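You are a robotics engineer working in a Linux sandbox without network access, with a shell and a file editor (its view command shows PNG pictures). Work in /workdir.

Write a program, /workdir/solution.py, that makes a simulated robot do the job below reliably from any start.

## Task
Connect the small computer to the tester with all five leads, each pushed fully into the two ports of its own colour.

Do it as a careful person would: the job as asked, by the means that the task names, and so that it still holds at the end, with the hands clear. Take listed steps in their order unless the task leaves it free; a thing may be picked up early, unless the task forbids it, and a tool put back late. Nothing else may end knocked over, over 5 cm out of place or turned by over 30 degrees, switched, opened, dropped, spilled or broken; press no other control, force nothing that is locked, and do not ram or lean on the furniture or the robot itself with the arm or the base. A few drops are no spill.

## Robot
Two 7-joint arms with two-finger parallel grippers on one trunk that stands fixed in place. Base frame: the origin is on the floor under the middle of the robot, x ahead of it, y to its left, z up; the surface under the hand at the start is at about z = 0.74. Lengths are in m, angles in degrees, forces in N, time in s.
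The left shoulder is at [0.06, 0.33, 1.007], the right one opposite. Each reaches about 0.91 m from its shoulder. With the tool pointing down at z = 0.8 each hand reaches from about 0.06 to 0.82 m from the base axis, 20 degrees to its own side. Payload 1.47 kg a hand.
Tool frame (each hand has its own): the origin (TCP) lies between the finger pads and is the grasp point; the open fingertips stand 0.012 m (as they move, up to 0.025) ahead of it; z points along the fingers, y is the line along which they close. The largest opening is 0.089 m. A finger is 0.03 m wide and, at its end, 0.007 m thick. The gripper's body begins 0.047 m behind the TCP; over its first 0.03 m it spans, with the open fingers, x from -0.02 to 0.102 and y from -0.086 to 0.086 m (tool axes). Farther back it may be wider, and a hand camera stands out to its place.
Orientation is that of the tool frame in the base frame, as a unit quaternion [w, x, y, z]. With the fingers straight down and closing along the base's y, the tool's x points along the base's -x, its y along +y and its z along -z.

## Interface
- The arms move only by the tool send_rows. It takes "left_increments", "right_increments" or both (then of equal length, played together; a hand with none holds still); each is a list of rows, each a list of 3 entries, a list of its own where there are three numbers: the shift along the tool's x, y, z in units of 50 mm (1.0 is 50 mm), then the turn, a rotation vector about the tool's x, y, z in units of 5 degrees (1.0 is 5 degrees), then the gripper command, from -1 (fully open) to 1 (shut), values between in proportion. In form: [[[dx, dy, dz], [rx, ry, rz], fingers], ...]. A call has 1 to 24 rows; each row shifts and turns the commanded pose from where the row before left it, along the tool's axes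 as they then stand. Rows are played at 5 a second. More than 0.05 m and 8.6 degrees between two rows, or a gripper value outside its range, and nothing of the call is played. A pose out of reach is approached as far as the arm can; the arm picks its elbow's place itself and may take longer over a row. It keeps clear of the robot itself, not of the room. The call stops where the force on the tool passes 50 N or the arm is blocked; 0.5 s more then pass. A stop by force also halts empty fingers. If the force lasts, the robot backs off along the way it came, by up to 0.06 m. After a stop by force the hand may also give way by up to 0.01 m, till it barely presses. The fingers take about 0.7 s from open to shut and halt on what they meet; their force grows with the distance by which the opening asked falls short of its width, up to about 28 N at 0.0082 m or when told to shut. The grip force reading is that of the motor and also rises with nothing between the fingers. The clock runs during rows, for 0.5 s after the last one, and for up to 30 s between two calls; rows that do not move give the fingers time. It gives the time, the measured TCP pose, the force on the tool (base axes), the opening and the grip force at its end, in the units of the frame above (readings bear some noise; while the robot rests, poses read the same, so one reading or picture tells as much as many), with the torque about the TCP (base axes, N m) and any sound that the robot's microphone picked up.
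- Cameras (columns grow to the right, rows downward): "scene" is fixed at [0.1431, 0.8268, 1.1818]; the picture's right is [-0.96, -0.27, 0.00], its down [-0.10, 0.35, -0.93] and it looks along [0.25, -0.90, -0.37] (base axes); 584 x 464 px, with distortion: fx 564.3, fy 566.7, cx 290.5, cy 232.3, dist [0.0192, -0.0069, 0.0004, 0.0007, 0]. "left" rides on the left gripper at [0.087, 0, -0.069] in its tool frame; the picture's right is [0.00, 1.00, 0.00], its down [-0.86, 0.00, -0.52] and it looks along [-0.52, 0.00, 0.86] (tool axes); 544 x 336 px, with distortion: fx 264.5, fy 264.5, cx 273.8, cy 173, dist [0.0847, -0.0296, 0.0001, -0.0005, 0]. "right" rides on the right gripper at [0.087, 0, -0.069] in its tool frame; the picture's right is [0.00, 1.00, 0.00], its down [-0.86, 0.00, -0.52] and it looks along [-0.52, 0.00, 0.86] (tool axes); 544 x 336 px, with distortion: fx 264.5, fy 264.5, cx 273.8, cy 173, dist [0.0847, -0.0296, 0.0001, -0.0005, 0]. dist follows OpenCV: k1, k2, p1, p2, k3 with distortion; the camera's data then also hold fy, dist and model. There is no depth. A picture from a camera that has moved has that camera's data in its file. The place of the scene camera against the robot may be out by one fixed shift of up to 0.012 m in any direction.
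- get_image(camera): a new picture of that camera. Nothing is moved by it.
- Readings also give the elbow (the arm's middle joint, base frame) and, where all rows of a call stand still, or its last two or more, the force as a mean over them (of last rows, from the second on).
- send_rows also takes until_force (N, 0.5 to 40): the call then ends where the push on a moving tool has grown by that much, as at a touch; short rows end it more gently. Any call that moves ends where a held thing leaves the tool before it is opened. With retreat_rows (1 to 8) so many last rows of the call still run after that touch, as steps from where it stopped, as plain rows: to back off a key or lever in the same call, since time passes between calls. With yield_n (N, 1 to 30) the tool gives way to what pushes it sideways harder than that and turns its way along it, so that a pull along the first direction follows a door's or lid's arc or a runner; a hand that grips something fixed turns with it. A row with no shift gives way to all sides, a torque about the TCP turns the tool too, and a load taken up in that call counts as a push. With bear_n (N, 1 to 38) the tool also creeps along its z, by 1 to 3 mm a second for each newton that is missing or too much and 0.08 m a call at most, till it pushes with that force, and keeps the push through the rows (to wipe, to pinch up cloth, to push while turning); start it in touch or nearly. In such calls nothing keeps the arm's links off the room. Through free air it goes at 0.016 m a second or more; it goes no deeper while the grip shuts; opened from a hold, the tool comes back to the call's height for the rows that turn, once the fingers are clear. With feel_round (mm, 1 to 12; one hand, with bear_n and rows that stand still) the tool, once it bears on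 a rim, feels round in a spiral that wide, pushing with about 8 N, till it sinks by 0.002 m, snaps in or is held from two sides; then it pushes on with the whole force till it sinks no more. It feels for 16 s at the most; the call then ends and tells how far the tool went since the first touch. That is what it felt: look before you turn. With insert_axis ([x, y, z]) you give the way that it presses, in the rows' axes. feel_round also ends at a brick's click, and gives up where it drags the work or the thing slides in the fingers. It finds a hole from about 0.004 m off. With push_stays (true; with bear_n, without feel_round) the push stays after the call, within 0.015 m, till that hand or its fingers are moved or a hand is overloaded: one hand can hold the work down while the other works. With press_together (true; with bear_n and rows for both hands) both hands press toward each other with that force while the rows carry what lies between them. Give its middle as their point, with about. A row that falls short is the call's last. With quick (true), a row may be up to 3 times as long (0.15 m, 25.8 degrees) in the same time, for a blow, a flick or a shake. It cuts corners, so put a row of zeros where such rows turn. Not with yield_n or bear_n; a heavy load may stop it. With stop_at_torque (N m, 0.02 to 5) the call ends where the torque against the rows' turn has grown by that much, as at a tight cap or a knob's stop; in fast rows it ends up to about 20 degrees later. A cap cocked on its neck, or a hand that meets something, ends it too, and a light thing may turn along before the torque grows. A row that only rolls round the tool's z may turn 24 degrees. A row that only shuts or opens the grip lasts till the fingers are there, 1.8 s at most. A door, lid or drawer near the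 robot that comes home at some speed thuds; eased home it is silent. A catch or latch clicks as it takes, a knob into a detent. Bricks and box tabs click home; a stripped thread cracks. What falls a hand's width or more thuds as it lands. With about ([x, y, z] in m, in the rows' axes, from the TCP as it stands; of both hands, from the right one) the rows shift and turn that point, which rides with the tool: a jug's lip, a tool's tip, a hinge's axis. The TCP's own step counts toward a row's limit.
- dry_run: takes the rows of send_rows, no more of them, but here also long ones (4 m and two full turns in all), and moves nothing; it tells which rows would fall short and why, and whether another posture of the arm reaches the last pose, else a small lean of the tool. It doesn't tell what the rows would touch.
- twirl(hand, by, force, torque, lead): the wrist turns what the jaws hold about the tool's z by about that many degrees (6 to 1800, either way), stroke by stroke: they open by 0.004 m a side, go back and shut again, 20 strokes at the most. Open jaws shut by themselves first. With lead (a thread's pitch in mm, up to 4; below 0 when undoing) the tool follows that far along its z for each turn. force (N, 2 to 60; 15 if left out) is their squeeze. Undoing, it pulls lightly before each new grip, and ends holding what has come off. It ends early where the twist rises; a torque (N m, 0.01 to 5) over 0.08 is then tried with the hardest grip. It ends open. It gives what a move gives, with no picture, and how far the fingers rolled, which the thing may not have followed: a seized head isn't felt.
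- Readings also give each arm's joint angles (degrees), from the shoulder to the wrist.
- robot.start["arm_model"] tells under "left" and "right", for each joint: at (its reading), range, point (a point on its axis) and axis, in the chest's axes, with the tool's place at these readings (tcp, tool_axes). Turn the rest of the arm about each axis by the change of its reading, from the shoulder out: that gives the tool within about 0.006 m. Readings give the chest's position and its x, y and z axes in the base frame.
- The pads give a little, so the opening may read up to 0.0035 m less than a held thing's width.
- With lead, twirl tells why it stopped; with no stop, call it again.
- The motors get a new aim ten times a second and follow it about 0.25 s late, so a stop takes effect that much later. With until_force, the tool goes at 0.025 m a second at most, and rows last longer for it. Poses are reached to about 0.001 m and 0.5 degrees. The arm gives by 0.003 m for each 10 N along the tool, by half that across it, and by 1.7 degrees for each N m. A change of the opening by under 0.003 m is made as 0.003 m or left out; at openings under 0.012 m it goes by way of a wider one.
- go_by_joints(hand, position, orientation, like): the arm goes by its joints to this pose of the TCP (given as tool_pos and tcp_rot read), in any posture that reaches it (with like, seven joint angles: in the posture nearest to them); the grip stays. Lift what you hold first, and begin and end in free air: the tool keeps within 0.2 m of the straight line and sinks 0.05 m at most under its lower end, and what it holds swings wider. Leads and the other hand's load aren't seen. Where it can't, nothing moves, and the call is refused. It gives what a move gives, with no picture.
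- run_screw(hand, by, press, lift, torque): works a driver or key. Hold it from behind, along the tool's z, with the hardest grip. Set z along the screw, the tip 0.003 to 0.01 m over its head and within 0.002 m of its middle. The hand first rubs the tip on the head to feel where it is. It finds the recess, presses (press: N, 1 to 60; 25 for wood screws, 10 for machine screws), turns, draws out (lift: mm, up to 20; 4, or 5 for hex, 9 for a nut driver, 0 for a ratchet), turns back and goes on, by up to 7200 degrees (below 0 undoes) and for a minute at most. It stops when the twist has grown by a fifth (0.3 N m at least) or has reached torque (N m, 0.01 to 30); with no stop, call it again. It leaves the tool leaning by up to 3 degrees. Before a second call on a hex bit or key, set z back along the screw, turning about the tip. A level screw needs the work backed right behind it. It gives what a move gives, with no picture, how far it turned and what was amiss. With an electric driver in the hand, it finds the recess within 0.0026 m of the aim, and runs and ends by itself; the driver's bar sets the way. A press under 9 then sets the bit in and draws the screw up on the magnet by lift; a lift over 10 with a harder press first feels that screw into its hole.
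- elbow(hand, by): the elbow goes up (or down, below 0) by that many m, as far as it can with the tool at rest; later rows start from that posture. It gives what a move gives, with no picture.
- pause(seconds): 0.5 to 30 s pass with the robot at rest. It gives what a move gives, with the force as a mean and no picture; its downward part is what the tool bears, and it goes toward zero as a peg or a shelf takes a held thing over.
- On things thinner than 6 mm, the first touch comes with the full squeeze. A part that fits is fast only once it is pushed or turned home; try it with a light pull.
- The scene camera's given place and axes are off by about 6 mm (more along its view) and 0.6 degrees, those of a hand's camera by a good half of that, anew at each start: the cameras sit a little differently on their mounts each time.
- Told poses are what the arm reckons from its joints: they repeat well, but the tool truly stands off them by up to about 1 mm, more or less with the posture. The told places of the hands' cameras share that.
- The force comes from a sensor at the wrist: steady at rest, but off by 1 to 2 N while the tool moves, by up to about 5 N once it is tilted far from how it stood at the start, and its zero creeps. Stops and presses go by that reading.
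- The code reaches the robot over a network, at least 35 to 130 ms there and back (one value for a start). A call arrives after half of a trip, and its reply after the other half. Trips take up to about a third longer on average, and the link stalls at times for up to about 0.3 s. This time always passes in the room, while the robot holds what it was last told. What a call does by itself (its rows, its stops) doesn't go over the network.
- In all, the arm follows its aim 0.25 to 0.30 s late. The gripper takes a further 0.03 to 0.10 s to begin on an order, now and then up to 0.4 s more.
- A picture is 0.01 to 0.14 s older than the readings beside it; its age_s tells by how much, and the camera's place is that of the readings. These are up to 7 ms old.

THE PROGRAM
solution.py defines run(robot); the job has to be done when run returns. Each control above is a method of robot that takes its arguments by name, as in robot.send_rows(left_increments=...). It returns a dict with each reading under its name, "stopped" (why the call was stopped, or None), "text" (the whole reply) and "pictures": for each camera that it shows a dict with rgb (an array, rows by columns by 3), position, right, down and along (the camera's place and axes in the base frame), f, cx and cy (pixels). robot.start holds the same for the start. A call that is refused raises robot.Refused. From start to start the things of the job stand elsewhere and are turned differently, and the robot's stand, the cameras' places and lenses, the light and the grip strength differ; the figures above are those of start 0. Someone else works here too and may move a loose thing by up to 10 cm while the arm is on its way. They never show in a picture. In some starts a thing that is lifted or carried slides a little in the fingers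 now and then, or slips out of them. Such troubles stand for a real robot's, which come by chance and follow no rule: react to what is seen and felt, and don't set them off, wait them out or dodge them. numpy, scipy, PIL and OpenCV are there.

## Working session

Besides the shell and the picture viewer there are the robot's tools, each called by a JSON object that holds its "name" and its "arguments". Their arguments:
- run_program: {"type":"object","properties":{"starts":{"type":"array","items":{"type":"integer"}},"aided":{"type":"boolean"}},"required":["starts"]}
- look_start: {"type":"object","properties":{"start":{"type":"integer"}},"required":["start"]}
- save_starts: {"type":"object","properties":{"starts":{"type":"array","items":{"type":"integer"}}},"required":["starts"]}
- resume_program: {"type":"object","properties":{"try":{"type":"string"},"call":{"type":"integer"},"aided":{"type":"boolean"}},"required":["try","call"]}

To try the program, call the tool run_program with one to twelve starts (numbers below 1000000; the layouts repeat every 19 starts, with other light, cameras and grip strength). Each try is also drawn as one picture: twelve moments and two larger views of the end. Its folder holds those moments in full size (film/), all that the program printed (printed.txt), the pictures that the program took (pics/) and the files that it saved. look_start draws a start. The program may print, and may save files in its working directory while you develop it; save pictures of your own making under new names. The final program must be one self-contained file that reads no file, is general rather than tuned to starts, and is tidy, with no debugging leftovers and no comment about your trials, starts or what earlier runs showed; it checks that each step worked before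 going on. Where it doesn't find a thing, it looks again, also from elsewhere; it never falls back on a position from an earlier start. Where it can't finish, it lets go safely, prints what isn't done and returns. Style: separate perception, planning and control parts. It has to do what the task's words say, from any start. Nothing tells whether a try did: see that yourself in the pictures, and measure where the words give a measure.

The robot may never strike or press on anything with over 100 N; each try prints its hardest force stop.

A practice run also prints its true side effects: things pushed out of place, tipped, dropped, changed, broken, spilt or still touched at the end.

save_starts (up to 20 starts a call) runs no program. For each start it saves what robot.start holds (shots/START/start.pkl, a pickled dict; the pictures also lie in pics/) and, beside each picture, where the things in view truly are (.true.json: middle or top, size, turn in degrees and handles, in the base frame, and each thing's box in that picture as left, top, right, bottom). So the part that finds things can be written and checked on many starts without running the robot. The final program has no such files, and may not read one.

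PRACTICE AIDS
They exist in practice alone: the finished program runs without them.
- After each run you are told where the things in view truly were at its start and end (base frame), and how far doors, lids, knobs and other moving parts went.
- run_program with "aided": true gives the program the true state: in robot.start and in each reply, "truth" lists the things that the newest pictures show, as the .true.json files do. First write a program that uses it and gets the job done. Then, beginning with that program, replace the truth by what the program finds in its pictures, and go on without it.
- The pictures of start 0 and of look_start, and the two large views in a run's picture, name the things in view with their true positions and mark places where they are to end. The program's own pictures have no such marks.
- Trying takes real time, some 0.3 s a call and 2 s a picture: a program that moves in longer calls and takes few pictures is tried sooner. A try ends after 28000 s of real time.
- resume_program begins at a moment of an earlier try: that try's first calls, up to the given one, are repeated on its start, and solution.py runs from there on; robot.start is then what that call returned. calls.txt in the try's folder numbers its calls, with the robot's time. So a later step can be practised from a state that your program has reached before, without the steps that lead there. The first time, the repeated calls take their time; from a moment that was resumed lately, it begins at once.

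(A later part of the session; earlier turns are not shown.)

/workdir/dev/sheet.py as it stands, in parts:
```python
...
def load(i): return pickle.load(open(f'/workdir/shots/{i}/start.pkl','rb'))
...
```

```bash
cd /workdir && cat src/c_panel.py src/d_plug.py
```

```text
# ---- Panels ------------------------------------------------------------------

def patch_maps(view):
    """The colour maps for port patches: a white one is told by its surroundings."""
    surround = cv2.erode(cv2.blur(view.light, (3, 3)), np.ones((15, 15), np.uint8))
    white = view.grey * ramp(view.light / (surround + 0.05), 1.15, 1.45) * ramp(view.light, 0.6, 0.8)
    return {**view.colour, "white": white.astype(np.float32)}


def find_panels(view):
    """Search a picture for rows of five patches, one of each colour, best first."""
    cell, per_pitch = PORT_PITCH / 16, 16
    maps = patch_maps(view)
    stack = np.dstack([maps[colour] for colour in COLOURS])
    xs, ys = np.arange(0.3, 0.9, cell), np.arange(-0.65, 0.65, cell)
    level = grid(xs, ys, [TABLE_Z + PORT_HEIGHT]).reshape(len(xs), len(ys), 3)
    low, high, below, above = (sample(stack, view.project(level + UP * dz * MM))
                               for dz in (-9.5, 9.5, -18, 18))
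    on_patch = (low + high) / 2 - 0.5 * (below + above * [1, 1, 1, 1, 0]).astype(np.float32)
    on_patch -= sample(view.mat, view.project(level))[..., None]
    middle = (len(ys) / 2, len(xs) / 2)
    hits = []
    for yaw in np.arange(-30, 31, 2.5):
        to_level = cv2.getRotationMatrix2D(middle, yaw, 1.0)
        turned = np.dstack([cv2.warpAffine(on_patch[..., k], to_level, on_patch.shape[1::-1],
                                           flags=cv2.INTER_LINEAR | cv2.WARP_INVERSE_MAP)
                            for k in range(len(COLOURS))])
        gaps = np.maximum(np.roll(turned, per_pitch // 2, 1), np.roll(turned, -per_pitch // 2, 1))
        patch = cv2.blur(turned, (11, 1)) - 0.5 * np.maximum(gaps, 0)
        best = patch.max(axis=-1)
        total = sum(np.roll(best, -slot * per_pitch, 1) for slot in range(-2, 3))
        peaks = (total > 2.0) & (total == cv2.dilate(total, np.ones((9, 9), np.uint8)))
        for row, column in np.argwhere(peaks):
            table = patch[row, (column + per_pitch * np.arange(-2, 3)) % len(ys)]
            slots, picks = linear_sum_assignment(-table)
            shares = table[slots, picks]
            if shares.min() > 0.12 and shares.mean() > 0.45:
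                y, x = to_level @ [column, row, 1.0] * cell + [ys[0], xs[0]]
                hits.append((shares.sum(), np.array([x, y, level[0, 0, 2], yaw * DEG]), picks))
    panels = []
    for _, place, picks in sorted(hits, key=lambda hit: -hit[0]):
        if all(np.linalg.norm(place[:2] - other.place[:2]) > 0.2 for other in panels):
            panel = Panel(place, tuple(COLOURS[k] for k in picks), TESTER_HEIGHT)
            panels.append(replace(panel, height=case_height(view, panel)))
    return panels


def case_height(view, panel):
    """The computer's case is black and low, the tester's grey and tall."""
    gaps = grid([0.0], (np.arange(4) - 1.5) * PORT_PITCH, np.linspace(-0.01, 0.01, 5))
    strip = grid([0.0], np.linspace(-0.1, 0.1, 20), [-0.021])
    light = np.median(sample(view.light, view.project(panel.pose.apply(np.r_[gaps, strip]))))
    return COMPUTER_HEIGHT if light < 0.42 else TESTER_HEIGHT


def patch_outline():
    """Points round the five patches, their edges' directions, outward ones and slots."""
    rows = [(slot, ny + t * abs(nz), nz + t * abs(ny), ny, nz)
            for slot in range(5) for ny, nz in ((1, 0), (-1, 0), (0, 1), (0, -1))
            for t in np.linspace(-0.8, 0.8, 7)]
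    slot, y, z, ny, nz = np.array(rows).T
    points = np.c_[0 * y, (slot - 2) * PORT_PITCH + y * PATCH_WIDTH / 2, z * PATCH_HEIGHT / 2]
    return points, np.c_[0 * y, nz, ny], np.c_[0 * y, ny, nz], slot.astype(int)


def pad_outline():
    """Points on the end and the far edge of the open pads, with directions as above."""
    sides = [-MAX_OPENING / 2, MAX_OPENING / 2]
    ends = grid(np.linspace(-9, 9, 16) * MM, sides, [PAD_END])
    edges = grid([-PAD_HALF_WIDTH], sides, np.linspace(-14, 4, 16) * MM)
    along = np.repeat([[1.0, 0, 0], [0, 0, 1.0]], len(ends), axis=0)
    outward = np.repeat([[0, 0, 1.0], [-1.0, 0, 0]], len(ends), axis=0)
    return np.r_[ends, edges], along, outward


def measure_edges(view, inside, frame, camera, reach, points, along, outward):
    """Straight edges found near their expected places: rows of point, pixel and normal."""
    pixels, ahead, beside = (view.project(frame.apply(points + MM * offset), camera)
                             for offset in (0.0, along, outward))
    normals = (ahead - pixels)[:, ::-1] * [1, -1]
    normals /= np.linalg.norm(normals, axis=1, keepdims=True) + 1e-9
    normals *= np.sign((normals * (beside - pixels)).sum(axis=1, keepdims=True))
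    offsets, good = find_edges(view, inside, pixels, normals, reach)
    return np.c_[points, pixels + offsets[:, None] * normals, normals][good]


def edge_misfit(view, frame, camera, edges):
    pixels = view.project(frame.apply(edges[:, :3]), camera)
    return ((pixels - edges[:, 3:5]) * edges[:, 5:]).sum(axis=1)


def patch_edges(view, maps, panel, camera, reach):
    *outline, slots = patch_outline()
    return np.vstack([measure_edges(view, maps[colour], panel.pose, camera, reach,
                                    *(part[slots == slot] for part in outline))
                      for slot, colour in enumerate(panel.colours)])


def robust_fit(misfit, start, expected, spread, soft):
    """Values that fit errors in pixels, with outliers, and stay near the expected ones."""
    def cost(values):
        errors = misfit(values)
        return np.r_[np.sign(errors) * soft * np.sqrt(np.log1p((errors / soft) ** 2)),
                     (values - expected) / spread]

    return least_squares(cost, start, x_scale=spread, max_nfev=12).x


def fit_panel(view, panel, height_spread):
    """Refine a panel's place on its patches. Returns it and how many edge points agree."""
    maps = patch_maps(view)
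    values = expected = np.r_[panel.place, 0.0]
    for reach in (10, 7, 4, 2.5, 2.5):
        edges = patch_edges(view, maps, replace(panel, place=values[:4]), view.camera, reach)

        def misfit(v):
            return edge_misfit(view, Pose(v[:3], turn(v[3])), view.camera, edges) + v[4]

        values = robust_fit(misfit, values, expected, np.array([0.1, 0.1, height_spread, 1, 1]),
                            reach / 6)
    return values[:4], int((abs(misfit(values)) < 0.6).sum())


def fit_mount(views, panel):
    """Calibrate a hand camera on a panel and on its own open fingers.

    Returns the mount, the panel's place and the share of edge points that agree.
    """
    maps = [patch_maps(view) for view in views]
    darkness = [-np.log(view.light) for view in views]
    values = expected = np.r_[np.zeros(6), panel.place, 0.0, np.zeros(3 * len(views))]
    spread = np.r_[[12 * MM] * 3, [1.5 * DEG] * 3, 0.1, 0.1, 5 * MM, 1.0, 1.0,
                   [0.6 * MM] * (3 * len(views))]

    def cameras(v):
        """The arm stands a little off its told pose, differently in each view."""
        return [view.mounted(v[:6]).shifted(off) for view, off in zip(views, v[11:].reshape(-1, 3))]

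    for reach, pad_reach in ((10, 0), (7, 0), (4, 14), (4, 8), (2.5, 4), (2.5, 2.5)):
        trial = replace(panel, place=values[6:10])
        patches = [patch_edges(view, view_maps, trial, camera, reach)
                   for view, view_maps, camera in zip(views, maps, cameras(values))]
        pads = np.vstack([measure_edges(view, dark, view.tool, view.mounted(values[:6]),
                                        pad_reach, *pad_outline())
                          for view, dark in zip(views, darkness)] if pad_reach else [np.zeros(7)])

        def misfit(v):
            return np.concatenate(
                [edge_misfit(view, Pose(v[6:9], turn(v[9])), camera, edges) + v[10]
                 for view, camera, edges in zip(views, cameras(v), patches)]
                + [edge_misfit(views[0], views[0].tool, views[0].mounted(v[:6]), pads)])

        values = robust_fit(misfit, values, expected, spread, max(reach, pad_reach) / 6)
    sought = len(views) * (len(patch_outline()[0]) + len(pad_outline()[0]))
    return values[:6], values[6:10], (abs(misfit(values)) < 0.6).sum() / sought


# ---- Plugs -------------------------------------------------------------------

PLUG_SCORE = 0.72


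def section(x, width, height, is_round):
    """The corners of a plug's cross-section at x."""
    if is_round:
        angles = np.arange(20) * np.pi / 10
        y, z = np.cos(angles) * width / 2, np.sin(angles) * height / 2
    else:
        bevel = min(0.8 * MM, height / 12)
        y = np.outer([1, -1, 1, -1], [width / 2, width / 2 - bevel]).ravel()
        z = np.outer([1, 1, -1, -1], [height / 2 - bevel, height / 2]).ravel()
    return np.c_[np.full(len(y), x), y, z]


def plug_parts(kind):
    """The corners of the convex parts of a plug, in its frame."""
    def piece(is_round, *sections):
        return np.vstack([section(x, width, height, is_round) for x, width, height in sections])

    edge, back, boot_end = 0.6 * MM, -BODY_LENGTH, -BODY_LENGTH - BOOT_LENGTH
    full, bevelled = (kind.width, kind.height), (kind.width - 2 * edge, kind.height - 2 * edge)
    tip = (kind.tip_width, kind.tip_height)
    return {
        "body": piece(kind.is_round, (0.0, *bevelled), (-edge, *full),
                      (back + edge, *full), (back, *bevelled)),
        "boot": piece(True, (back, 7.6 * MM, 7.6 * MM), (boot_end, 5.2 * MM, 5.2 * MM)),
        "cord": piece(True, (boot_end, kind.cord, kind.cord),
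                      (boot_end - 7 * MM, kind.cord + 3 * MM, kind.cord + 3 * MM)),
        "tip": piece(kind.is_round, (0.0, *tip), (kind.tip_length - MM, *tip),
                     (kind.tip_length, tip[0] - 1.5 * MM, tip[1] - 1.5 * MM)),
    }


PARTS = {colour: plug_parts(kind) for colour, kind in KINDS.items()}


def paint(shape, *outlines):
    """A mask of the convex hulls of sets of pixel positions."""
    mask = np.zeros(shape, np.uint8)
    for pixels in outlines:
        hull = cv2.convexHull(np.round(np.asarray(pixels) * 16).astype(np.int32))
        cv2.fillConvexPoly(mask, hull, 1, cv2.LINE_8, 4)
    return mask


def grow(mask, pixels):
    size = 2 * int(round(pixels)) + 1
    return cv2.dilate(mask, cv2.getStructuringElement(cv2.MORPH_ELLIPSE, (size, size)))


def solids_mask(view, solids):
    """Where the picture shows convex solids, each given by its corners."""
    shares = np.linspace(0, 1, 7)[:, None, None, None]
    outlines = []
    for corners in solids:
        if len(corners) <= 8:
            corners = (corners[:, None] * shares + corners[None] * (1 - shares)).reshape(-1, 3)
        ahead = corners[(corners - view.camera.p) @ view.camera.R[:, 2] > 0.02]
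        if len(ahead):
            outlines.append(view.project(ahead))
    return paint(view.shape, *outlines)


def hidden_mask(view, panels):
    """Where the devices, the plugs in them or the hand's own fingers hide the mat."""
    solids = [view.tool.apply(corners) for corners in finger_solids(view.opening)]
    for panel in panels:
        solids.append(panel.pose.apply(box_corners(*panel.case())))
        solids += [panel.port(colour).apply(np.r_[PARTS[colour]["body"], PARTS[colour]["boot"]])
                   for colour in panel.seated]
    return grow(solids_mask(view, solids), 2)


def window(image, corner, size):
    """A square cut from an image, zero where it leaves the image."""
    shift = np.float32([[1, 0, -corner[0]], [0, 1, -corner[1]]])
    return cv2.warpAffine(image, shift, (size, size), flags=cv2.INTER_NEAREST)


def match_plug(view, colour, poses, reach, hidden):
    """Slide the outline of a plug in each pose over the picture by up to reach pixels.

    The body and the boot have to show the plug's colour, the ring round them
    must not, and the tip has to be of metal. Returns the best score (about 1
    for a clear plug), its pose and its shift in pixels.
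    """
    middle = Plug(colour, poses[0]).middle
    scale = view.pixels_per_metre(middle)
    half = int(min(36 * MM * scale, 110))
    corner = np.round(view.project(middle)).astype(int) - half
    size = 2 * half + 1
    own, metal = (window((image * (1 - hidden)).astype(np.float32), corner - reach, size + 2 * reach)
                  for image in (view.colour[colour], view.metal))

    def mean(mask):
        return mask.astype(np.float32) / max(int(mask.sum()), 1)

    best = (-np.inf, poses[0], np.zeros(2))
    for pose in poses:
        body, boot, cord, tip = (
            paint((size, size), view.project(pose.apply(PARTS[colour][name])) - corner)
            for name in ("body", "boot", "cord", "tip"))
        whole = body | boot | (tip if colour == "white" else 0)
        ring = grow(whole, max(3.5 * MM * scale, 3)) & ~grow(whole | cord, 1) & 1
        front = ring & grow(tip, 3 * MM * scale)
        inner = cv2.erode(body, np.ones((2, 2), np.uint8)) & ~tip & 1
        stalk = (boot | cord) & ~body & 1
        shape = 0.8 * mean(inner) + 0.25 * mean(stalk) - mean(ring) - 0.4 * mean(front)
        score = (cv2.matchTemplate(own, shape, cv2.TM_CCORR)
                 + cv2.matchTemplate(metal, 0.15 * mean(tip & ~body & 1), cv2.TM_CCORR))
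        _, top, _, place = cv2.minMaxLoc(score)
        if top > best[0]:
            best = (top, pose, np.array(place, float) - reach)
    return best


def outline_points(view, colour, pose, part, hidden_by):
    """Points along a part's outline: in the plug's frame, as pixels, and their normals."""
    corners = PARTS[colour][part]
    pixels = view.project(pose.apply(corners))
    hull = cv2.convexHull(pixels.astype(np.float32), returnPoints=False).ravel()
    ends = np.r_[hull, hull[0]]
    sides = np.diff(pixels[ends], axis=0)
    lengths = np.linalg.norm(sides, axis=1) + 1e-9
    walked = np.r_[0, np.cumsum(lengths)]
    stops = np.arange(0.5, walked[-1], 1.3)
    side = np.searchsorted(walked, stops) - 1
    share = ((stops - walked[side]) / lengths[side])[:, None]
    points = corners[ends[side]] * (1 - share) + corners[ends[side + 1]] * share
    places = pixels[ends[side]] + sides[side] * share
    normals = sides[side, ::-1] * [1, -1] / lengths[side, None]
    normals *= np.sign(((places - pixels.mean(axis=0)) * normals).sum(axis=1, keepdims=True))
    keep = np.ones(len(points), bool)
    for name in hidden_by:
        cover = cv2.convexHull(view.project(pose.apply(PARTS[colour][name])).astype(np.float32))
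        keep &= [cv2.pointPolygonTest(cover, tuple(place), True) < -1.0 for place in places]
    return points[keep], places[keep], normals[keep]


def displaced(pose, change):
    """A plug's pose after a shift and a turn about its middle, both in its own axes."""
    pivot = np.array([-BODY_LENGTH / 2, 0.0, 0.0])
    spin = turn(change[5], change[4], change[3])
    return pose @ Pose(pivot - spin @ pivot + change[:3], spin)


def fit_plug(view, colour, expected, spread, hidden, start=0.0):
    """Refine a plug's pose on the edges of its outline.

    spread tells how far the plug may be off the expected pose, in the order of
    `displaced`. Returns that change and the share of the outline that agrees.
    """
    own = np.maximum(view.colour[colour], view.metal) if colour == "white" else view.colour[colour]
    parts = (("body", ("boot", "cord", "tip"), own), ("boot", ("body", "cord"), own),
             ("tip", ("body",), view.metal))
    change, agreeing = np.zeros(6) + start, 0.0
    for reach in (5, 4, 3, 2):
        pose, edges, tried = displaced(expected, change), [], 0
        for part, hidden_by, inside in parts:
            points, pixels, normals = outline_points(view, colour, pose, part, hidden_by)
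            offsets, good = find_edges(view, inside.astype(np.float32), pixels, normals, reach)
            pixels = pixels + np.where(good, offsets, 0)[:, None] * normals
            shown = sample(hidden, pixels) == 0
            edges.append(np.c_[points, pixels, normals][good & shown])
            tried += shown.sum()
        edges = np.vstack(edges)
        if len(edges) < 8:
            return change, 0.0

        def misfit(values):
            return edge_misfit(view, displaced(expected, values), view.camera, edges)

        change = robust_fit(misfit, change, 0.0, spread, reach / 4)
        agreeing = (abs(misfit(change)) < 1.0).sum() / tried
    return change, agreeing


def lying_pose(middle, yaw):
    return Pose(np.asarray(middle, float), turn(yaw)).advanced(x=BODY_LENGTH / 2)


def trace_cord(view, plug, table_z):
    """Follow a plug's cord over the mat for as long as it can be seen."""
    own, step = view.colour[plug.colour].astype(np.float32), 5 * MM
    point = plug.pose.apply([-BODY_LENGTH - BOOT_LENGTH, 0.0, 0.0])
    point[2] = table_z + plug.kind.cord / 2
    heading, points = plug.pose.heading + np.pi, [point]
    bends, lengths = np.arange(-32, 33, 4) * DEG, np.arange(1, 21, 1.5) * MM
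    while len(points) * step < CORD_LENGTH:
        ways = np.c_[np.cos(heading + bends), np.sin(heading + bends), 0 * bends]
        seen = sample(own, view.project(points[-1] + ways[:, None] * lengths[:, None])).mean(axis=1)
        best = (seen - 0.2 * abs(bends)).argmax()
        if seen[best] < 0.22:
            break
        heading += bends[best]
        points.append(points[-1] + step * ways[best])
    return np.array(points)


def locate_on_mat(view, colour, middle, yaws, reach, hidden):
    """The plug that lies on the mat near a point, at about one of the given yaws."""
    score, pose, shift = match_plug(view, colour, [lying_pose(middle, yaw) for yaw in yaws],
                                    int(reach * view.pixels_per_metre(middle)), hidden)
    middle = view.on_plane(view.project(middle) + shift, middle[2])[0]
    plug = Plug(colour, lying_pose(middle, pose.heading), score)
    if score > 0.45:
        spread = np.array([4 * MM, 4 * MM, 0.05 * MM, 0.1 * DEG, 0.1 * DEG, 10 * DEG])
        change, agreeing = fit_plug(view, colour, plug.pose, spread, hidden)
        if agreeing > 0.25:
            plug.pose = displaced(plug.pose, change)
            plug.pose = lying_pose(plug.middle, plug.pose.heading)
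            plug.score = max(score, match_plug(view, colour, [plug.pose], 1, hidden)[0])
        plug.cord = trace_cord(view, plug, middle[2] - plug.kind.height / 2)
    return plug


def find_plugs(view, panels, colours):
    """All loose plugs of the given colours that a picture shows, best first."""
    hidden = hidden_mask(view, panels)
    table_z = np.mean([panel.table_z for panel in panels])
    scale = view.pixels_per_metre(view.on_plane(view.centre, table_z)[0])
    near_mat = cv2.blur(view.mat.astype(np.float32), (41, 41)) > 0.2
    plugs = []
    for colour in colours:
        kind, own = KINDS[colour], (view.colour[colour] * (1 - hidden)).astype(np.float32)
        thick = cv2.GaussianBlur(own, (0, 0), 0.33 * kind.width * scale)
        wide = cv2.GaussianBlur(own, (0, 0), 25 * MM * scale)
        peaks = (thick > 0.5) & (wide < 0.4) & (thick == cv2.dilate(thick, np.ones((11, 11))))
        peaks &= near_mat
        spots = np.argwhere(peaks)[np.argsort(-thick[peaks])][:6, ::-1]
        tried, found = [], []
        for middle in view.on_plane(spots, table_z + kind.height / 2) if len(spots) else []:
            if any(np.linalg.norm(middle - other) < 16 * MM for other in tried):
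                continue
            plug = locate_on_mat(view, colour, middle, np.arange(0, 360, 15) * DEG, 11 * MM, hidden)
            tried.append(plug.middle)
            ends = view.project(plug.pose.apply([[0.0, 0, 0], [-BODY_LENGTH - BOOT_LENGTH, 0, 0]]))
            if (plug.score > PLUG_SCORE and view.contains(ends, 3).all()
                    and (sample(hidden, ends) == 0).all()):
                found.append(plug)
        plugs += found
    return sorted(plugs, key=lambda plug: -plug.score)


def clutter_map(view, plug):
    """Where the picture shows leads other than this plug's own."""
    others = np.max([view.colour[colour] for colour in COLOURS if colour != plug.colour], axis=0)
    tip = grow(paint(view.shape, view.project(plug.pose.apply(PARTS[plug.colour]["tip"]))), 2)
    return (others * (1 - tip)).astype(np.float32)



def measure_held(view, colour, held, sag):
    """A held plug's pose in the tool frame, near the expected one; None if it is not seen.

    sag tells how far up or down the plug may have slid between the fingers.
    """
    expected, clear = view.tool @ held, np.zeros(view.shape, np.uint8)
    fingers = grow(solids_mask(view, [view.tool.apply(part) for part in finger_solids(view.opening)]), 3)
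    starts = grid(np.arange(-14, 19, 2) * MM, [0.0], [0.0], [0.0], [0.0], [0.0])
    scores = [match_plug(view, colour, [displaced(expected, start)], 0, clear)[0] for start in starts]
    spread = np.array([6 * MM, 0.3 * MM, sag, 0.1 * DEG, 0.1 * DEG, 0.3 * DEG])
    change, agreeing = fit_plug(view, colour, expected, spread, fingers, starts[np.argmax(scores)])
    return change, agreeing, max(scores)
```

```bash
cd /workdir && cat src/e_plan.py src/g_arm.py
```

```text
# ==============================================================================
# Planning
# ==============================================================================

def looking_at(point, distance, yaw, tilt):
    """The tool pose that puts a point in the middle of the hand camera's picture."""
    axes = tool_axes(yaw, tilt)
    return Pose(point - axes @ CAMERA_IN_TOOL.apply([0.0, 0.0, distance]), axes)


def panel_search_poses(side):
    return [Pose(np.array([x, side * y, 0.99]), tool_axes(side * yaw * DEG, 12 * DEG))
            for x, y, yaw in ((0.36, 0.18, 0), (0.3, 0.3, 10), (0.46, 0.16, -15), (0.3, 0.16, 0))]


def calibration_poses(panel, side):
    """Looks at a panel from directions different enough to tell the camera's mount."""
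    return [looking_at(panel.pose.p, distance, panel.place[3] + side * yaw * DEG, tilt * DEG)
            for distance, yaw, tilt in ((0.26, 0, -5), (0.23, 35, 22), (0.23, -35, 22))]


def overview_poses(panel, side):
    """Looks down at the mat, from the likeliest places on."""
    spots = ((-0.13, 0.1), (-0.24, 0.22), (-0.02, 0.27), (-0.16, -0.12), (-0.3, 0.0))
    poses = []
    for ahead, aside in spots:
        x, y, _ = panel.pose.apply([ahead, side * aside, 0.0])
        point = np.array([max(x, 0.33), y, panel.table_z])
        bearing = np.arctan2(side * y - SHOULDER[1], x - SHOULDER[0])
        poses.append(looking_at(point, 0.3, side * max(0.0, bearing + 20 * DEG), -22 * DEG))
    return poses


def parking_pose(side):
    return Pose(np.array([0.38, side * 0.42, 1.0]), tool_axes(side * 30 * DEG))


# ---- Room for the hand -------------------------------------------------------

def surface_points(corners, spacing=9 * MM):
    """Points all over a six-sided solid, given by its corners in the order of `grid`."""
    cube = corners.reshape(2, 2, 2, 3)
    counts = [int(np.linalg.norm(np.diff(cube, axis=k), axis=-1).max() / spacing) + 2
              for k in range(3)]
    shares = grid(*(np.linspace(0, 1, count) for count in counts))
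    shares = shares[(shares % 1 == 0).any(axis=1)]
    a, b, c = (np.c_[1 - shares[:, k], shares[:, k]] for k in range(3))
    return np.einsum("ni,nj,nk,ijkd->nd", a, b, c, cube)


@lru_cache(maxsize=None)
def hand_points(opening_mm):
    """Points on the hand in the tool frame: fingers, body, plug box and camera."""
    body = [box_corners([-21, -52, -77], [21, 52, -47]), box_corners([-38, -52, -160], [38, 52, -82]),
            box_corners([-57, -18, -125], [-30, 18, -82]), box_corners([68, -20, -100], [104, 20, -52])]
    solids = finger_solids(opening_mm * MM) + [corners * MM for corners in body]
    return np.vstack([surface_points(corners) for corners in solids])


def clearance(points, panels):
    """How far points keep from the devices and from what is seated in them."""
    least = np.inf
    for panel in panels:
        local = panel.pose.inverse().apply(points)
        boxes = [panel.case()]
        for colour in panel.seated:
            y, half = (panel.colours.index(colour) - 2) * PORT_PITCH, KINDS[colour].width / 2
            boxes.append(([-BODY_LENGTH - 2 * BOOT_LENGTH, y - half, -PORT_HEIGHT],
                          [0.0, y + half, KINDS[colour].height / 2]))
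        for low, high in boxes:
            least = min(least, np.maximum(low - local, local - high).max(axis=1).min())
    return least


def hand_clearance(tool, opening, panels):
    return clearance(tool.apply(hand_points(int(np.ceil(opening / MM)))), panels)


# ---- Grasps ------------------------------------------------------------------

GRASP_TILT = 4 * DEG
GRASP_SETBACK = 6 * MM
TIP_GAP = 1.2 * MM


@dataclass
class Grasp:
    """A way to take a plug: where the tool goes and how far the fingers are opened."""

    plug: Plug
    tool: Pose
    opening: float
    width: float  # of what the fingers close on
    clutter: float = 0.0  # area of other leads under the fingers, in square millimetres


def standing_on_mat(point, axes, opening, table_z, gap):
    """The tool pose with the fingers round a point and their lowest corner near the mat."""
    half = opening / 2 + FINGER_THICKNESS
    corners = grid([-FINGER_HALF_WIDTH + 2 * MM, FINGER_HALF_WIDTH - 2 * MM], [-half, half],
                   [FINGER_REACH]) @ axes.T
    height = table_z + gap - corners[:, 2].min()
    depth = (point[2] - height) / axes[2, 2]
    return Pose(point - depth * axes[:, 2], axes)


def clutter_under(view, clutter, tool, opening, table_z):
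    """The area of other leads under and between the fingers, in square millimetres."""
    half = (opening / 2 + FINGER_THICKNESS) / MM
    spots = tool.apply(grid(np.arange(-15.5, 16), np.arange(-half, half + 0.5), [FINGER_REACH / MM]) * MM)
    spots[:, 2] = table_z + 2.5 * MM
    return float(ramp(sample(clutter, view.project(spots)), 0.3, 0.7).sum())


def square_grasps(view, plug, panels):
    """Grasps on the body from which the plug can be pushed in, best first."""
    table_z, width = plug.middle[2] - plug.kind.height / 2, plug.kind.width
    clutter, axes = clutter_map(view, plug), tool_axes(plug.pose.heading, GRASP_TILT)
    rated = []
    for slack, aside in ((4, 0), (3, 0), (2, 0), (3, 1.2), (3, -1.2)):
        for back in (0, 2, 4):
            opening = width + 2 * slack * MM
            point = plug.pose.apply([-FINGER_HALF_WIDTH - GRASP_SETBACK - back * MM, aside * MM, 0])
            tool = standing_on_mat(point, axes, opening, table_z, TIP_GAP)
            if hand_clearance(tool, opening, panels) > 3 * MM:
                area = clutter_under(view, clutter, tool, opening, table_z)
                rated.append((area + 4 * back + 3 * (4 - slack + abs(aside)),
                              Grasp(plug, tool, opening, width, area)))
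    return [grasp for _, grasp in sorted(rated, key=lambda pair: pair[0])]



def centred_in_hand(tool, plug):
    """A plug's pose in the tool frame, once the fingers have closed on it."""
    held = tool.inverse() @ plug.pose
    ahead = held.R[:, 0] * [1, 0, 1] / np.hypot(held.R[0, 0], held.R[2, 0])
    across = np.array([0.0, 1.0, 0.0])
    return Pose(held.p * [1, 0, 1], np.c_[ahead, across, np.cross(ahead, across)])


# ---- Ways --------------------------------------------------------------------

SAFE_Z = TABLE_Z + TESTER_HEIGHT + 2 * FINGER_REACH


def between(start, end, side, step):
    """Poses from start to end; the yaw goes the way round that the wrist allows."""
    first, last = (wrap(pose.heading, side * WRIST_MIDDLE) for pose in (start, end))
    upright = turn(-first) @ start.R
    bend = Rotation.from_matrix(upright.T @ turn(-last) @ end.R).as_rotvec()
    angle = abs(last - first) + np.linalg.norm(bend)
    count = int(np.ceil(max(np.linalg.norm(end.p - start.p) / step, angle / (8.4 * DEG), 1)))
    return [Pose(start.p + share * (end.p - start.p),
                 turn(first + share * (last - first)) @ upright
                 @ Rotation.from_rotvec(share * bend).as_matrix())
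            for share in np.arange(1, count + 1) / count]


def raised(pose, z):
    """The pose, lifted to the height z if it is lower."""
    return pose.shifted(UP * max(z - pose.p[2], 0.0))


def way_over(start, end):
    """Waypoints that cross above everything on the table."""
    return [raised(start, SAFE_Z), raised(end, SAFE_Z), end]


def carrying_way(start, end, side, held, panels):
    """Waypoints for a hand with a plug: low if there is room, so that the cord stays slack."""
    points = np.r_[hand_points(20), held.apply([[14 * MM, 0, 0], [0, 0, 0], [-40 * MM, 0, 0]])]
    lifted = raised(start, end.p[2])
    drawn_back = lifted.shifted([min(end.p[0] - 0.02 - start.p[0], 0.0), 0.0, 0.0])
    needed = min(12 * MM, clearance(lifted.apply(points), panels) - MM)
    for way in ([lifted, end], [lifted, drawn_back, end]):
        poses = [pose for a, b in zip(way, way[1:]) for pose in between(a, b, side, 20 * MM)]
        if min(clearance(pose.apply(points), panels) for pose in poses) > needed:
            return way
    return way_over(start, end)


def close_look_pose(tool, opening, panels):
    """A look at a grasp from just above it, with the fingers out of the picture's way."""
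    ahead = turn(tool.heading)[:, 0] * 45 * MM
    pose = tool.shifted(ahead + UP * 75 * MM)
    return pose if hand_clearance(pose, opening, panels) > 10 * MM else raised(pose, SAFE_Z)


def before_port(port, kind, held, gap, above=0.0):
    """The tool pose that holds a plug in line with a port, its tip a gap from the panel."""
    return port.advanced(x=-kind.tip_length - gap, z=above) @ held.inverse()


# ==============================================================================
# Control
# ==============================================================================

class Setback(Exception):
    """A step did not work out; the job goes on from a safe posture."""


class Arm:
    """One arm with its gripper and its camera."""

    def __init__(self, robot, hand):
        self.robot, self.hand, self.side = robot, hand, SIDE[hand]
        self.mount = np.zeros(6)
        self.opening = MAX_OPENING
        self.reading_offset = np.zeros(3)
        self._read(robot.start)
        self.first_view = self._view(robot.start)

    def _read(self, reply):
        w, x, y, z = reply[f"{self.hand}_tcp_rot"]
        self.pose = Pose(np.array(reply[f"{self.hand}_tool_pos"]) + self.reading_offset,
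                         Rotation.from_quat([x, y, z, w]).as_matrix())
        self.force = np.array(reply[f"{self.hand}_force"], float)
        self.width = reply[f"{self.hand}_width"]
        self.joints = list(reply[f"{self.hand}_joint angles"])
        self.heard = " ".join(line for line in reply["text"].splitlines() if line.startswith("heard"))

    def _view(self, reply):
        """A picture tells the tool's pose more finely than the readings do."""
        view = View(reply["pictures"][self.hand], self.mount, self.width)
        self.reading_offset = self.reading_offset + view.tool.p - self.pose.p
        self.aim = self.pose = view.tool
        return view

    def _send(self, poses, **options):
        """Play one row for each pose. Returns why the call was stopped, if it was."""
        fingers = float(np.clip(1 - 2 * self.opening / MAX_OPENING, -1, 1))
        rows = []
        for before, after in zip([self.aim] + poses, poses):
            step = before.inverse() @ after
            spin = Rotation.from_matrix(step.R).as_rotvec()
            rows.append([np.round(step.p / 0.05, 6).tolist(),
                         np.round(spin / (5 * DEG), 6).tolist(), fingers])
        reply = self.robot.send_rows(**{f"{self.hand}_increments": rows}, **options)
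        self._read(reply)
        self.aim = self.pose if reply["stopped"] or "bear_n" in options else poses[-1]
        return reply["stopped"]

    def look(self):
        return self._view(self.robot.get_image(camera=self.hand))

    def set_opening(self, opening):
        if opening != self.opening:
            self.opening = opening
            self._send([self.aim])

    def travel(self, *legs, **options):
        """Follow legs, each a pose and a speed. Returns why the arm stopped early, if it did."""
        poses = [self.aim]
        for end, speed in legs:
            if not np.allclose(np.c_[poses[-1].p, poses[-1].R], np.c_[end.p, end.R], atol=2e-4):
                poses += between(poses[-1], end, self.side, speed * ROW_TIME)
        poses = poses[1:] + poses[-1:]
        for first in range(0, len(poses), 24):
            stopped = self._send(poses[first:first + 24], **options)
            if stopped:
                return stopped
        return None

    def move(self, *waypoints, speed=0.22):
        """Pass through waypoints on a way that has to be free."""
        stopped = self.travel(*((pose, speed) for pose in waypoints))
        if stopped or np.linalg.norm(self.pose.p - self.aim.p) > 6 * MM:
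            self.aim = self.pose
            raise Setback(f"the {self.hand} arm fell short ({stopped or 'out of reach'})")

    def fly(self, pose):
        """Go to a pose, crossing above everything on the table."""
        self.move(*way_over(self.aim, pose))

    def lower(self, pose, way=UP, start=20 * MM):
        """Come down on a pose along a way, gently. Returns how far short a touch ended it."""
        self.move(pose.shifted(way * start))
        self.travel((pose.shifted(way * 6 * MM), 0.025), (pose, 0.01), until_force=5)
        return (self.aim.p - pose.p) @ way

    def press(self, direction, force):
        """Feel for a hole along a direction and push into it. Tells if something snapped in."""
        self._send([self.aim] * 4, bear_n=force, feel_round=4,
                   insert_axis=(self.aim.R.T @ direction).tolist())
        return "snap" in self.heard

    def unwind(self):
        """Change to an easy posture if the joints are wound up."""
        if self.joints[6] > 100 or abs(self.joints[0]) > 100 or abs(self.joints[2]) > 80:
            self.move(raised(self.aim, 1.0))
            x, y, z, w = Rotation.from_matrix(self.aim.R).as_quat()
            try:
                self._read(self.robot.go_by_joints(hand=self.hand, position=self.aim.p.tolist(),
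                                                   orientation=[w, x, y, z], like=EASY_JOINTS))
            except self.robot.Refused:
                return
            self.aim = self.pose
```

```bash
cd /workdir && cat dev/e9.py dev/harness.py dev/build.sh dev/lib.py dev/v1.py dev/h3.py dev/t6.py; sed -n 1,40p dev/e8.py; ls dev/out runs
```

```text
def TT(robot): return robot.last['time_s']
def setup(robot):
    arms=[Arm(robot,h) for h in SIDE]
    panels=[]
    def note(view):
        for panel in find_panels(view):
            if all(np.linalg.norm(panel.place[:2]-o.place[:2])>0.15 for o in panels):
                place,n=fit_panel(view,panel,5*MM)
                if n>35: panels.append(replace(panel,place=place))
    for a in arms: note(a.first_view); a.unwind()
    for k in range(4):
        for a in arms:
            if len(panels)<2:
                a.move(panel_search_poses(a.side)[k]); robot.tag='search'; note(a.look())
    panels.sort(key=lambda p:-p.place[1])
    arms[0].move(parking_pose(1))
    for a,p in list(zip(arms,panels))[::-1]:
        views=[]
        for pose in calibration_poses(p,a.side):
            a.move(pose); robot.tag='cal'; views.append(a.look())
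        a.mount,p.place,n=fit_mount(views,p)
        views[-1].camera=views[-1].mounted(a.mount)
        p.height=case_height(views[-1],p)
        pass
        p.place[2]=0.78
        if a.side<0: a.fly(parking_pose(a.side))
    return arms,panels
def run(robot):
    arms,panels=setup(robot)
    robot.log.append(dict(tag='state',panels=[(p.place.copy(),p.colours,p.height) for p in panels],mounts=[a.mount for a in arms]))
    for a,p in zip(arms,panels):
        order=p.colours[::a.side]; bad=set()
        for attempt in range(7):
            left=[c for c in order if c not in p.seated and c not in bad]
            if not left: break
            try:
                best=None
                for pose in overview_poses(p,a.side):
                    a.opening=0.0
                    try: a.fly(pose)
                    except Setback as e: print(e)
                    robot.tag='over'; v=a.look()
                    c=[]
                    for q in find_plugs(v,panels,left):
                        if q.colour not in panels[a.side>0].seated and a.side*(q.middle[1]+0.06+0.15*np.sin(q.pose.heading))<0: continue
                        g=square_grasps(v,q,panels)
                        if g and g[0].clutter<12: c.append((order.index(q.colour),g[0]))
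                    if c: best=min(c,key=lambda x:x[0])[1]; break
                if best is None: print(a.hand,'nothing for',left); break
                col=best.plug.colour; kind=KINDS[col]
                a.opening=best.opening
                a.fly(close_look_pose(best.tool,best.opening,panels)); robot.tag='close '+col; v=a.look()
                q=locate_on_mat(v,col,best.plug.middle,best.plug.pose.heading+np.arange(-20,21,10)*DEG,12*MM,hidden_mask(v,panels))
                g=square_grasps(v,q,panels)
                if q.score<PLUG_SCORE or not g: print('lost',col,q.score); continue
                g=g[0]; a.set_opening(g.opening)
                short=a.lower(g.tool); F0=a.force.copy()
                a.set_opening(0.0)
                held=centred_in_hand(a.pose,q)
                msg=f'{a.hand[0]} {col} t{TT(robot):.0f} cl {g.clutter:.0f} short {short/MM:.1f} Fz {F0[2]:.0f} w {a.width/MM:.1f}'
                if abs(a.width-kind.width)>1.2*MM: print(msg,'BAD GRIP'); a.set_opening(g.opening+4*MM); continue
                a.move(*carrying_way(a.aim,before_port(p.port(col),kind,held,90*MM,45*MM),a.side,held,panels),speed=0.1)
                robot.tag='A '+col; v=a.look(); robot.log[-1]['held']=(held.p,held.R); FA=a.force.copy()
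                place,n=fit_panel(v,p,1*MM); msg+=f' | A {n} {(place-p.place)*[1e3,1e3,1e3,57.3]} F {np.linalg.norm(FA):.1f}'
                trial=replace(p,place=place if n>35 else p.place); print('   moved',np.round((place-p.place)*[1e3,1e3,1e3,57.3],1)[[0,1,3]])
                a.move(before_port(trial.port(col),kind,held,50*MM),speed=0.08)
                robot.tag='B '+col; v=a.look(); robot.log[-1]['held']=(held.p,held.R)
                place,n=fit_panel(v,trial,1*MM); msg+=f' B {n} {(place-trial.place)*[1e3,1e3,1e3,57.3]}'
                if n>25: trial.place=place
                p.place[[0,1,3]]=trial.place[[0,1,3]]
                ch,ag=fit_plug(v,col,v.tool@held,np.array([2*MM,.3*MM,1.5*MM,.5*DEG,4*DEG,1*DEG]),np.zeros(v.shape,np.uint8))
                msg+=f' held {ch*[1e3,1e3,1e3,57.3,57.3,57.3]} {ag:.2f}'
                port=trial.port(col)
                a.move(before_port(port,kind,held,3.5*MM),speed=0.04)
                ok=False; F0=a.force.copy(); comp=(attempt+(robot.start['right_tool_pos'][2]*1e4).__round__())%3!=0
                st=a.travel((before_port(port,kind,held,6*MM-kind.tip_length),0.012),until_force=8)
                rows=[]
                for k in range(18):
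                    F=port.R.T@(a.force-F0); x=(port.inverse()@a.pose@held).p/MM
                    rows.append(f'{x[0]:.1f}:{-F[0]:.0f},{F[1]:.0f},{F[2]:.0f}')
                    if 'snap' in a.heard: ok=True; rows[-1]+='*'
                    if ok or -F[0]>29 or x[0]>4: break
                    d=np.array([1.2,0.1*F[1]*comp,0.2*F[2]*comp])*MM
                    a._send([a.aim.shifted(port.R@d)]*2)
                print(a.hand[0],col,'COMP' if comp else 'none',f'cl{g.clutter:.0f}','STOP' if st else '',*rows,np.round(x[1:],1))
                if ok: p.seated.add(col)
                else: bad.add(col)
                a.travel((a.aim.shifted(port.R[:,0]*F[0]*0.15*MM),0.04))
                a.set_opening(kind.width+7*MM)
                a.travel((a.aim.shifted(-port.R[:,0]*8*MM),0.04),(a.aim.shifted(UP*45*MM-port.R[:,0]*12*MM),0.08)); a.aim=a.pose
            except Setback as e:
                print('setback',e); a.set_opening(0.03)
        a.fly(overview_poses(p,a.side)[0]); robot.tag='end'; a.look()
        a.fly(parking_pose(a.side))
    print(TT(robot),[sorted(p.seated) for p in panels])

# ---- dev harness ----
import pickle, time as _time, traceback
np.set_printoptions(precision=2,suppress=True,linewidth=170)
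class Recorder:
    def __init__(s,robot):
        s._r=robot; s.start=robot.start; s.Refused=robot.Refused; s.log=[]; s.n=0; s.last=robot.start; s.tag=''
    def __getattr__(s,name):
        f=getattr(s._r,name)
        def call(**k):
            r=f(**k); s.n+=1
            if name=='get_image':
                s.log.append(dict(n=s.n,cam=k['camera'],tag=s.tag,picture=r['pictures'][k['camera']],truth=r.get('truth'),
                    readings={a:b for a,b in s.last.items() if a not in('pictures','truth','arm_model')}))
            else: s.last=r
            return r
        return call
REC=None
_run=run
def run(robot):
    global REC
    REC=Recorder(robot)
    try: _run(REC)
    except Exception: traceback.print_exc(); print(traceback.format_exc())
    finally: pickle.dump(REC.log,open('log.pkl','wb'))
#!/bin/bash
# build.sh [extra files]: solution = src + extras + harness
cd /workdir; cat src/*.py "$@" dev/harness.py > solution.py; python -c "import ast;ast.parse(open('/workdir/solution.py').read())"
import glob, pickle, json, time, sys
src=''.join(open(f).read() for f in sorted(glob.glob('/workdir/src/*.py')))
open('/tmp/sol_all.py','w').write(src)
sys.path.insert(0,'/tmp')
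from sol_all import *
np.set_printoptions(precision=2,suppress=True,linewidth=170)
def start(i): return pickle.load(open(f'/workdir/shots/{i}/start.pkl','rb'))
def truth(i):
    th={}
    for f in glob.glob(f'/workdir/shots/{i}/pics/*.true.json'):
        for t in json.load(open(f))['things']: th[(t['name'],tuple(t['centre']))]=t
    return list(th.values())
def tile(ims,cols,path='/workdir/dev/out/m.png'):
    h=max(i.shape[0] for i in ims); w=max(i.shape[1] for i in ims); rows=(len(ims)+cols-1)//cols
    M=np.zeros((rows*h,cols*w,3),np.uint8)
    for k,i in enumerate(ims): M[k//cols*h:k//cols*h+i.shape[0],k%cols*w:k%cols*w+i.shape[1]]=i
    cv2.imwrite(path,M[...,::-1])
def tcp(r,h):
    w,x,y,z=r[h+'_tcp_rot']; return Pose(np.array(r[h+'_tool_pos']),Rotation.from_quat([x,y,z,w]).as_matrix())
def surveys():
    out={}
    for d in glob.glob('/workdir/runs/00[89]_*')+glob.glob('/workdir/runs/010_*'):
        L=pickle.load(open(d+'/log.pkl','rb'))
        if L[-1]['tag']=='state': out[int(d.split('start')[1])]=L
    return dict(sorted(out.items()))
def overlay(v,rgb,items,centre,half=36,sc=6,gamma=1):
    c=np.round(v.project(centre)).astype(int)-half
    im=window((255*(np.asarray(rgb)/255)**gamma).astype(np.uint8),c,2*half); im=cv2.resize(im,None,fx=sc,fy=sc,interpolation=cv2.INTER_CUBIC)
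    for colour,pose,col in items:
        for part in ('body','boot','tip'):
            q=(v.project(pose.apply(PARTS[colour][part]))-c+.5)*sc-.5
            cv2.polylines(im,[cv2.convexHull(np.round(q).astype(np.int32))],True,col,1)
    return im
def true_pose(x):
    k=KINDS[x['name'].split()[0]]
    return Pose(np.array(x['centre'],float),turn((x['yaw']+90)*DEG)).advanced(x=(BODY_LENGTH-k.tip_length)/2)
from lib import *
# usage: v1.py run cols start:tag[:k] ...   shows logged pictures, turned so that the devices are at the top
run,cols=sys.argv[1],int(sys.argv[2]); ims=[]
for a in sys.argv[3:]:
    st,tag,*k=a.split(':'); L=pickle.load(open(glob.glob(f'../runs/{run}_start{st}')[0]+'/log.pkl','rb'))
    es=[e for e in L if 'picture' in e and (e['tag'].startswith(tag) or str(e['n'])==tag)]
    if k: es=[es[int(j)] for j in k[0].split(',')]
    for e in es:
        im=np.ascontiguousarray(e['picture']['rgb'][::-1,::-1] if e['cam']!='scene' else e['picture']['rgb']).copy(); cv2.putText(im,f"{st} {e['n']} {e['cam'][0]} {e['tag']}",(4,330),0,.55,(255,255,0),1); ims.append(im)
tile(ims,cols)
from lib import *
ims=[];R={c:[] for c in COLOURS}; rng=np.random.default_rng(0); tt=[]
for d in sorted(glob.glob('../runs/01[01]_start*')):
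    L=pickle.load(open(d+'/log.pkl','rb')); S=[e for e in L if e['tag']=='state'][0]
    for e in L:
        if e['tag'][:2] in('A ','B '):
            col=e['tag'][2:]; v=View(e['picture'],S['mounts'][e['cam']=='right'],e['readings'][e['cam']+'_width']); held=Pose(*e['held'])
            off=rng.uniform(-8,8); t=time.time()
            ch,ag,sc=measure_held(v,col,held.advanced(x=off*MM),0.05*MM); tt.append(time.time()-t)
            c=ch*[1e3,1e3,1e3,57.3,57.3,57.3]; c[0]+=off; R[col].append(np.r_[c[:2],ag,sc])
            if abs(c[0]-1)>2 or ag<0.3:
                print(d[8:],e['n'],e['tag'],c,round(ag,2),round(sc,2))
                P=displaced(v.tool@held.advanced(x=off*MM),ch)
                ims.append(overlay(v,e['picture']['rgb'],[(col,P,(255,0,255))],P.apply([-.016,0,0]),half=52,sc=3,gamma=.7))
for c in COLOURS: r=np.array(R[c]); print(c,len(r),np.median(r,0),r.std(0),r.min(0))
print(np.mean(tt)); tile(ims[:15],5)
from lib import *
D=pickle.load(open('out/over.pkl','rb')); ims=[]
sel=[int(a) for a in sys.argv[1:]]
for st in sel:
    ps,vs=D[st]
    xs=np.arange(0.70,0.2,-0.00125); ys=np.arange(0.48,-0.5,-0.00125)
    G=grid(xs,ys,[0.744]).reshape(len(xs),len(ys),3)
    out=np.zeros(G.shape,np.float32); best=np.full(G.shape[:2],1e9)
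    for h,pic,m,T in vs:
        v=View(pic,m,0.0); q=v.project(G); hid=hidden_mask(v,[])
        d=np.linalg.norm(q-v.centre,axis=-1)+1e9*(~v.contains(q,2))+1e4*(sample(hid.astype(np.float32),q)>0)
        k=d<best; out[k]=sample(v.rgb,q)[k]; best[k]=d[k]
    im=np.clip(out*1.2,0,255).astype(np.uint8)
    for p in ps:
        c=p.pose.apply([[0,-.125,0],[0,.125,0],[.18,.125,0],[.18,-.125,0]])
        cv2.polylines(im,[np.c_[(0.48-c[:,1])/0.00125,(0.70-c[:,0])/0.00125].astype(np.int32)],True,(255,0,255),1)
    cv2.putText(im,str(st),(5,25),0,0.9,(255,255,0),2); ims.append(im)
tile(ims,2)
def TT(robot): return robot.last['time_s']
def setup(robot):
    arms=[Arm(robot,h) for h in SIDE]
    panels=[]
    def note(view):
        for panel in find_panels(view):
            if all(np.linalg.norm(panel.place[:2]-o.place[:2])>0.15 for o in panels):
                place,n=fit_panel(view,panel,5*MM)
                if n>35: panels.append(replace(panel,place=place))
    for a in arms: note(a.first_view); a.unwind()
    for k in range(4):
        for a in arms:
            if len(panels)<2:
                a.move(panel_search_poses(a.side)[k]); robot.tag='search'; note(a.look())
    panels.sort(key=lambda p:-p.place[1])
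    arms[0].move(parking_pose(1))
    for a,p in list(zip(arms,panels))[::-1]:
        views=[]
        for pose in calibration_poses(p,a.side):
            a.move(pose); robot.tag='cal'; views.append(a.look())
        a.mount,p.place,n=fit_mount(views,p)
        views[-1].camera=views[-1].mounted(a.mount)
        p.height=case_height(views[-1],p)
        print(a.hand,p.place*[1e3,1e3,1e3,57.3],p.height,round(n,2))
        p.place[2]=0.78
        if a.side<0: a.fly(parking_pose(a.side))
    return arms,panels
def run(robot):
    arms,panels=setup(robot)
    robot.log.append(dict(tag='state',panels=[(p.place.copy(),p.colours,p.height) for p in panels],mounts=[a.mount for a in arms]))
    for a,p in zip(arms,panels):
        order=p.colours[::a.side]; bad=set()
        for attempt in range(7):
            left=[c for c in order if c not in p.seated and c not in bad]
            if not left: break
            try:
                best=None
                for pose in overview_poses(p,a.side):
                    a.opening=0.0
                    try: a.fly(pose)
dev/out:
cal11_left.pkl
cal11_right.pkl
m.png
m2.png
over.pkl
rect_left.png
rect_right.png
sheet0.png
sheet12.png
sheet16.png
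sheet4.png
sheet8.png

runs:
002_start11
003_start11
004_start11
005_start11
006_start11
007_start0
008_start0
008_start1
008_start2
008_start3
009_start10
009_start11
009_start12
009_start13
009_start15
009_start18
009_start4
009_start5
009_start6
009_start7
009_start8
009_start9
010_start11
010_start13
010_start15
010_start17
010_start3
010_start5
010_start9
011_start11
011_start15
011_start3
011_start9
```

```bash
cd /workdir/dev && python t6.py 0 1 4 7 && python - <<'E'
import pickle
D=pickle.load(open('out/over.pkl','rb')); print(sorted(D))
E
```

```text
Traceback (most recent call last):
  File "<stdin>", line 2, in <module>
ModuleNotFoundError: No module named 'sol_all'
```

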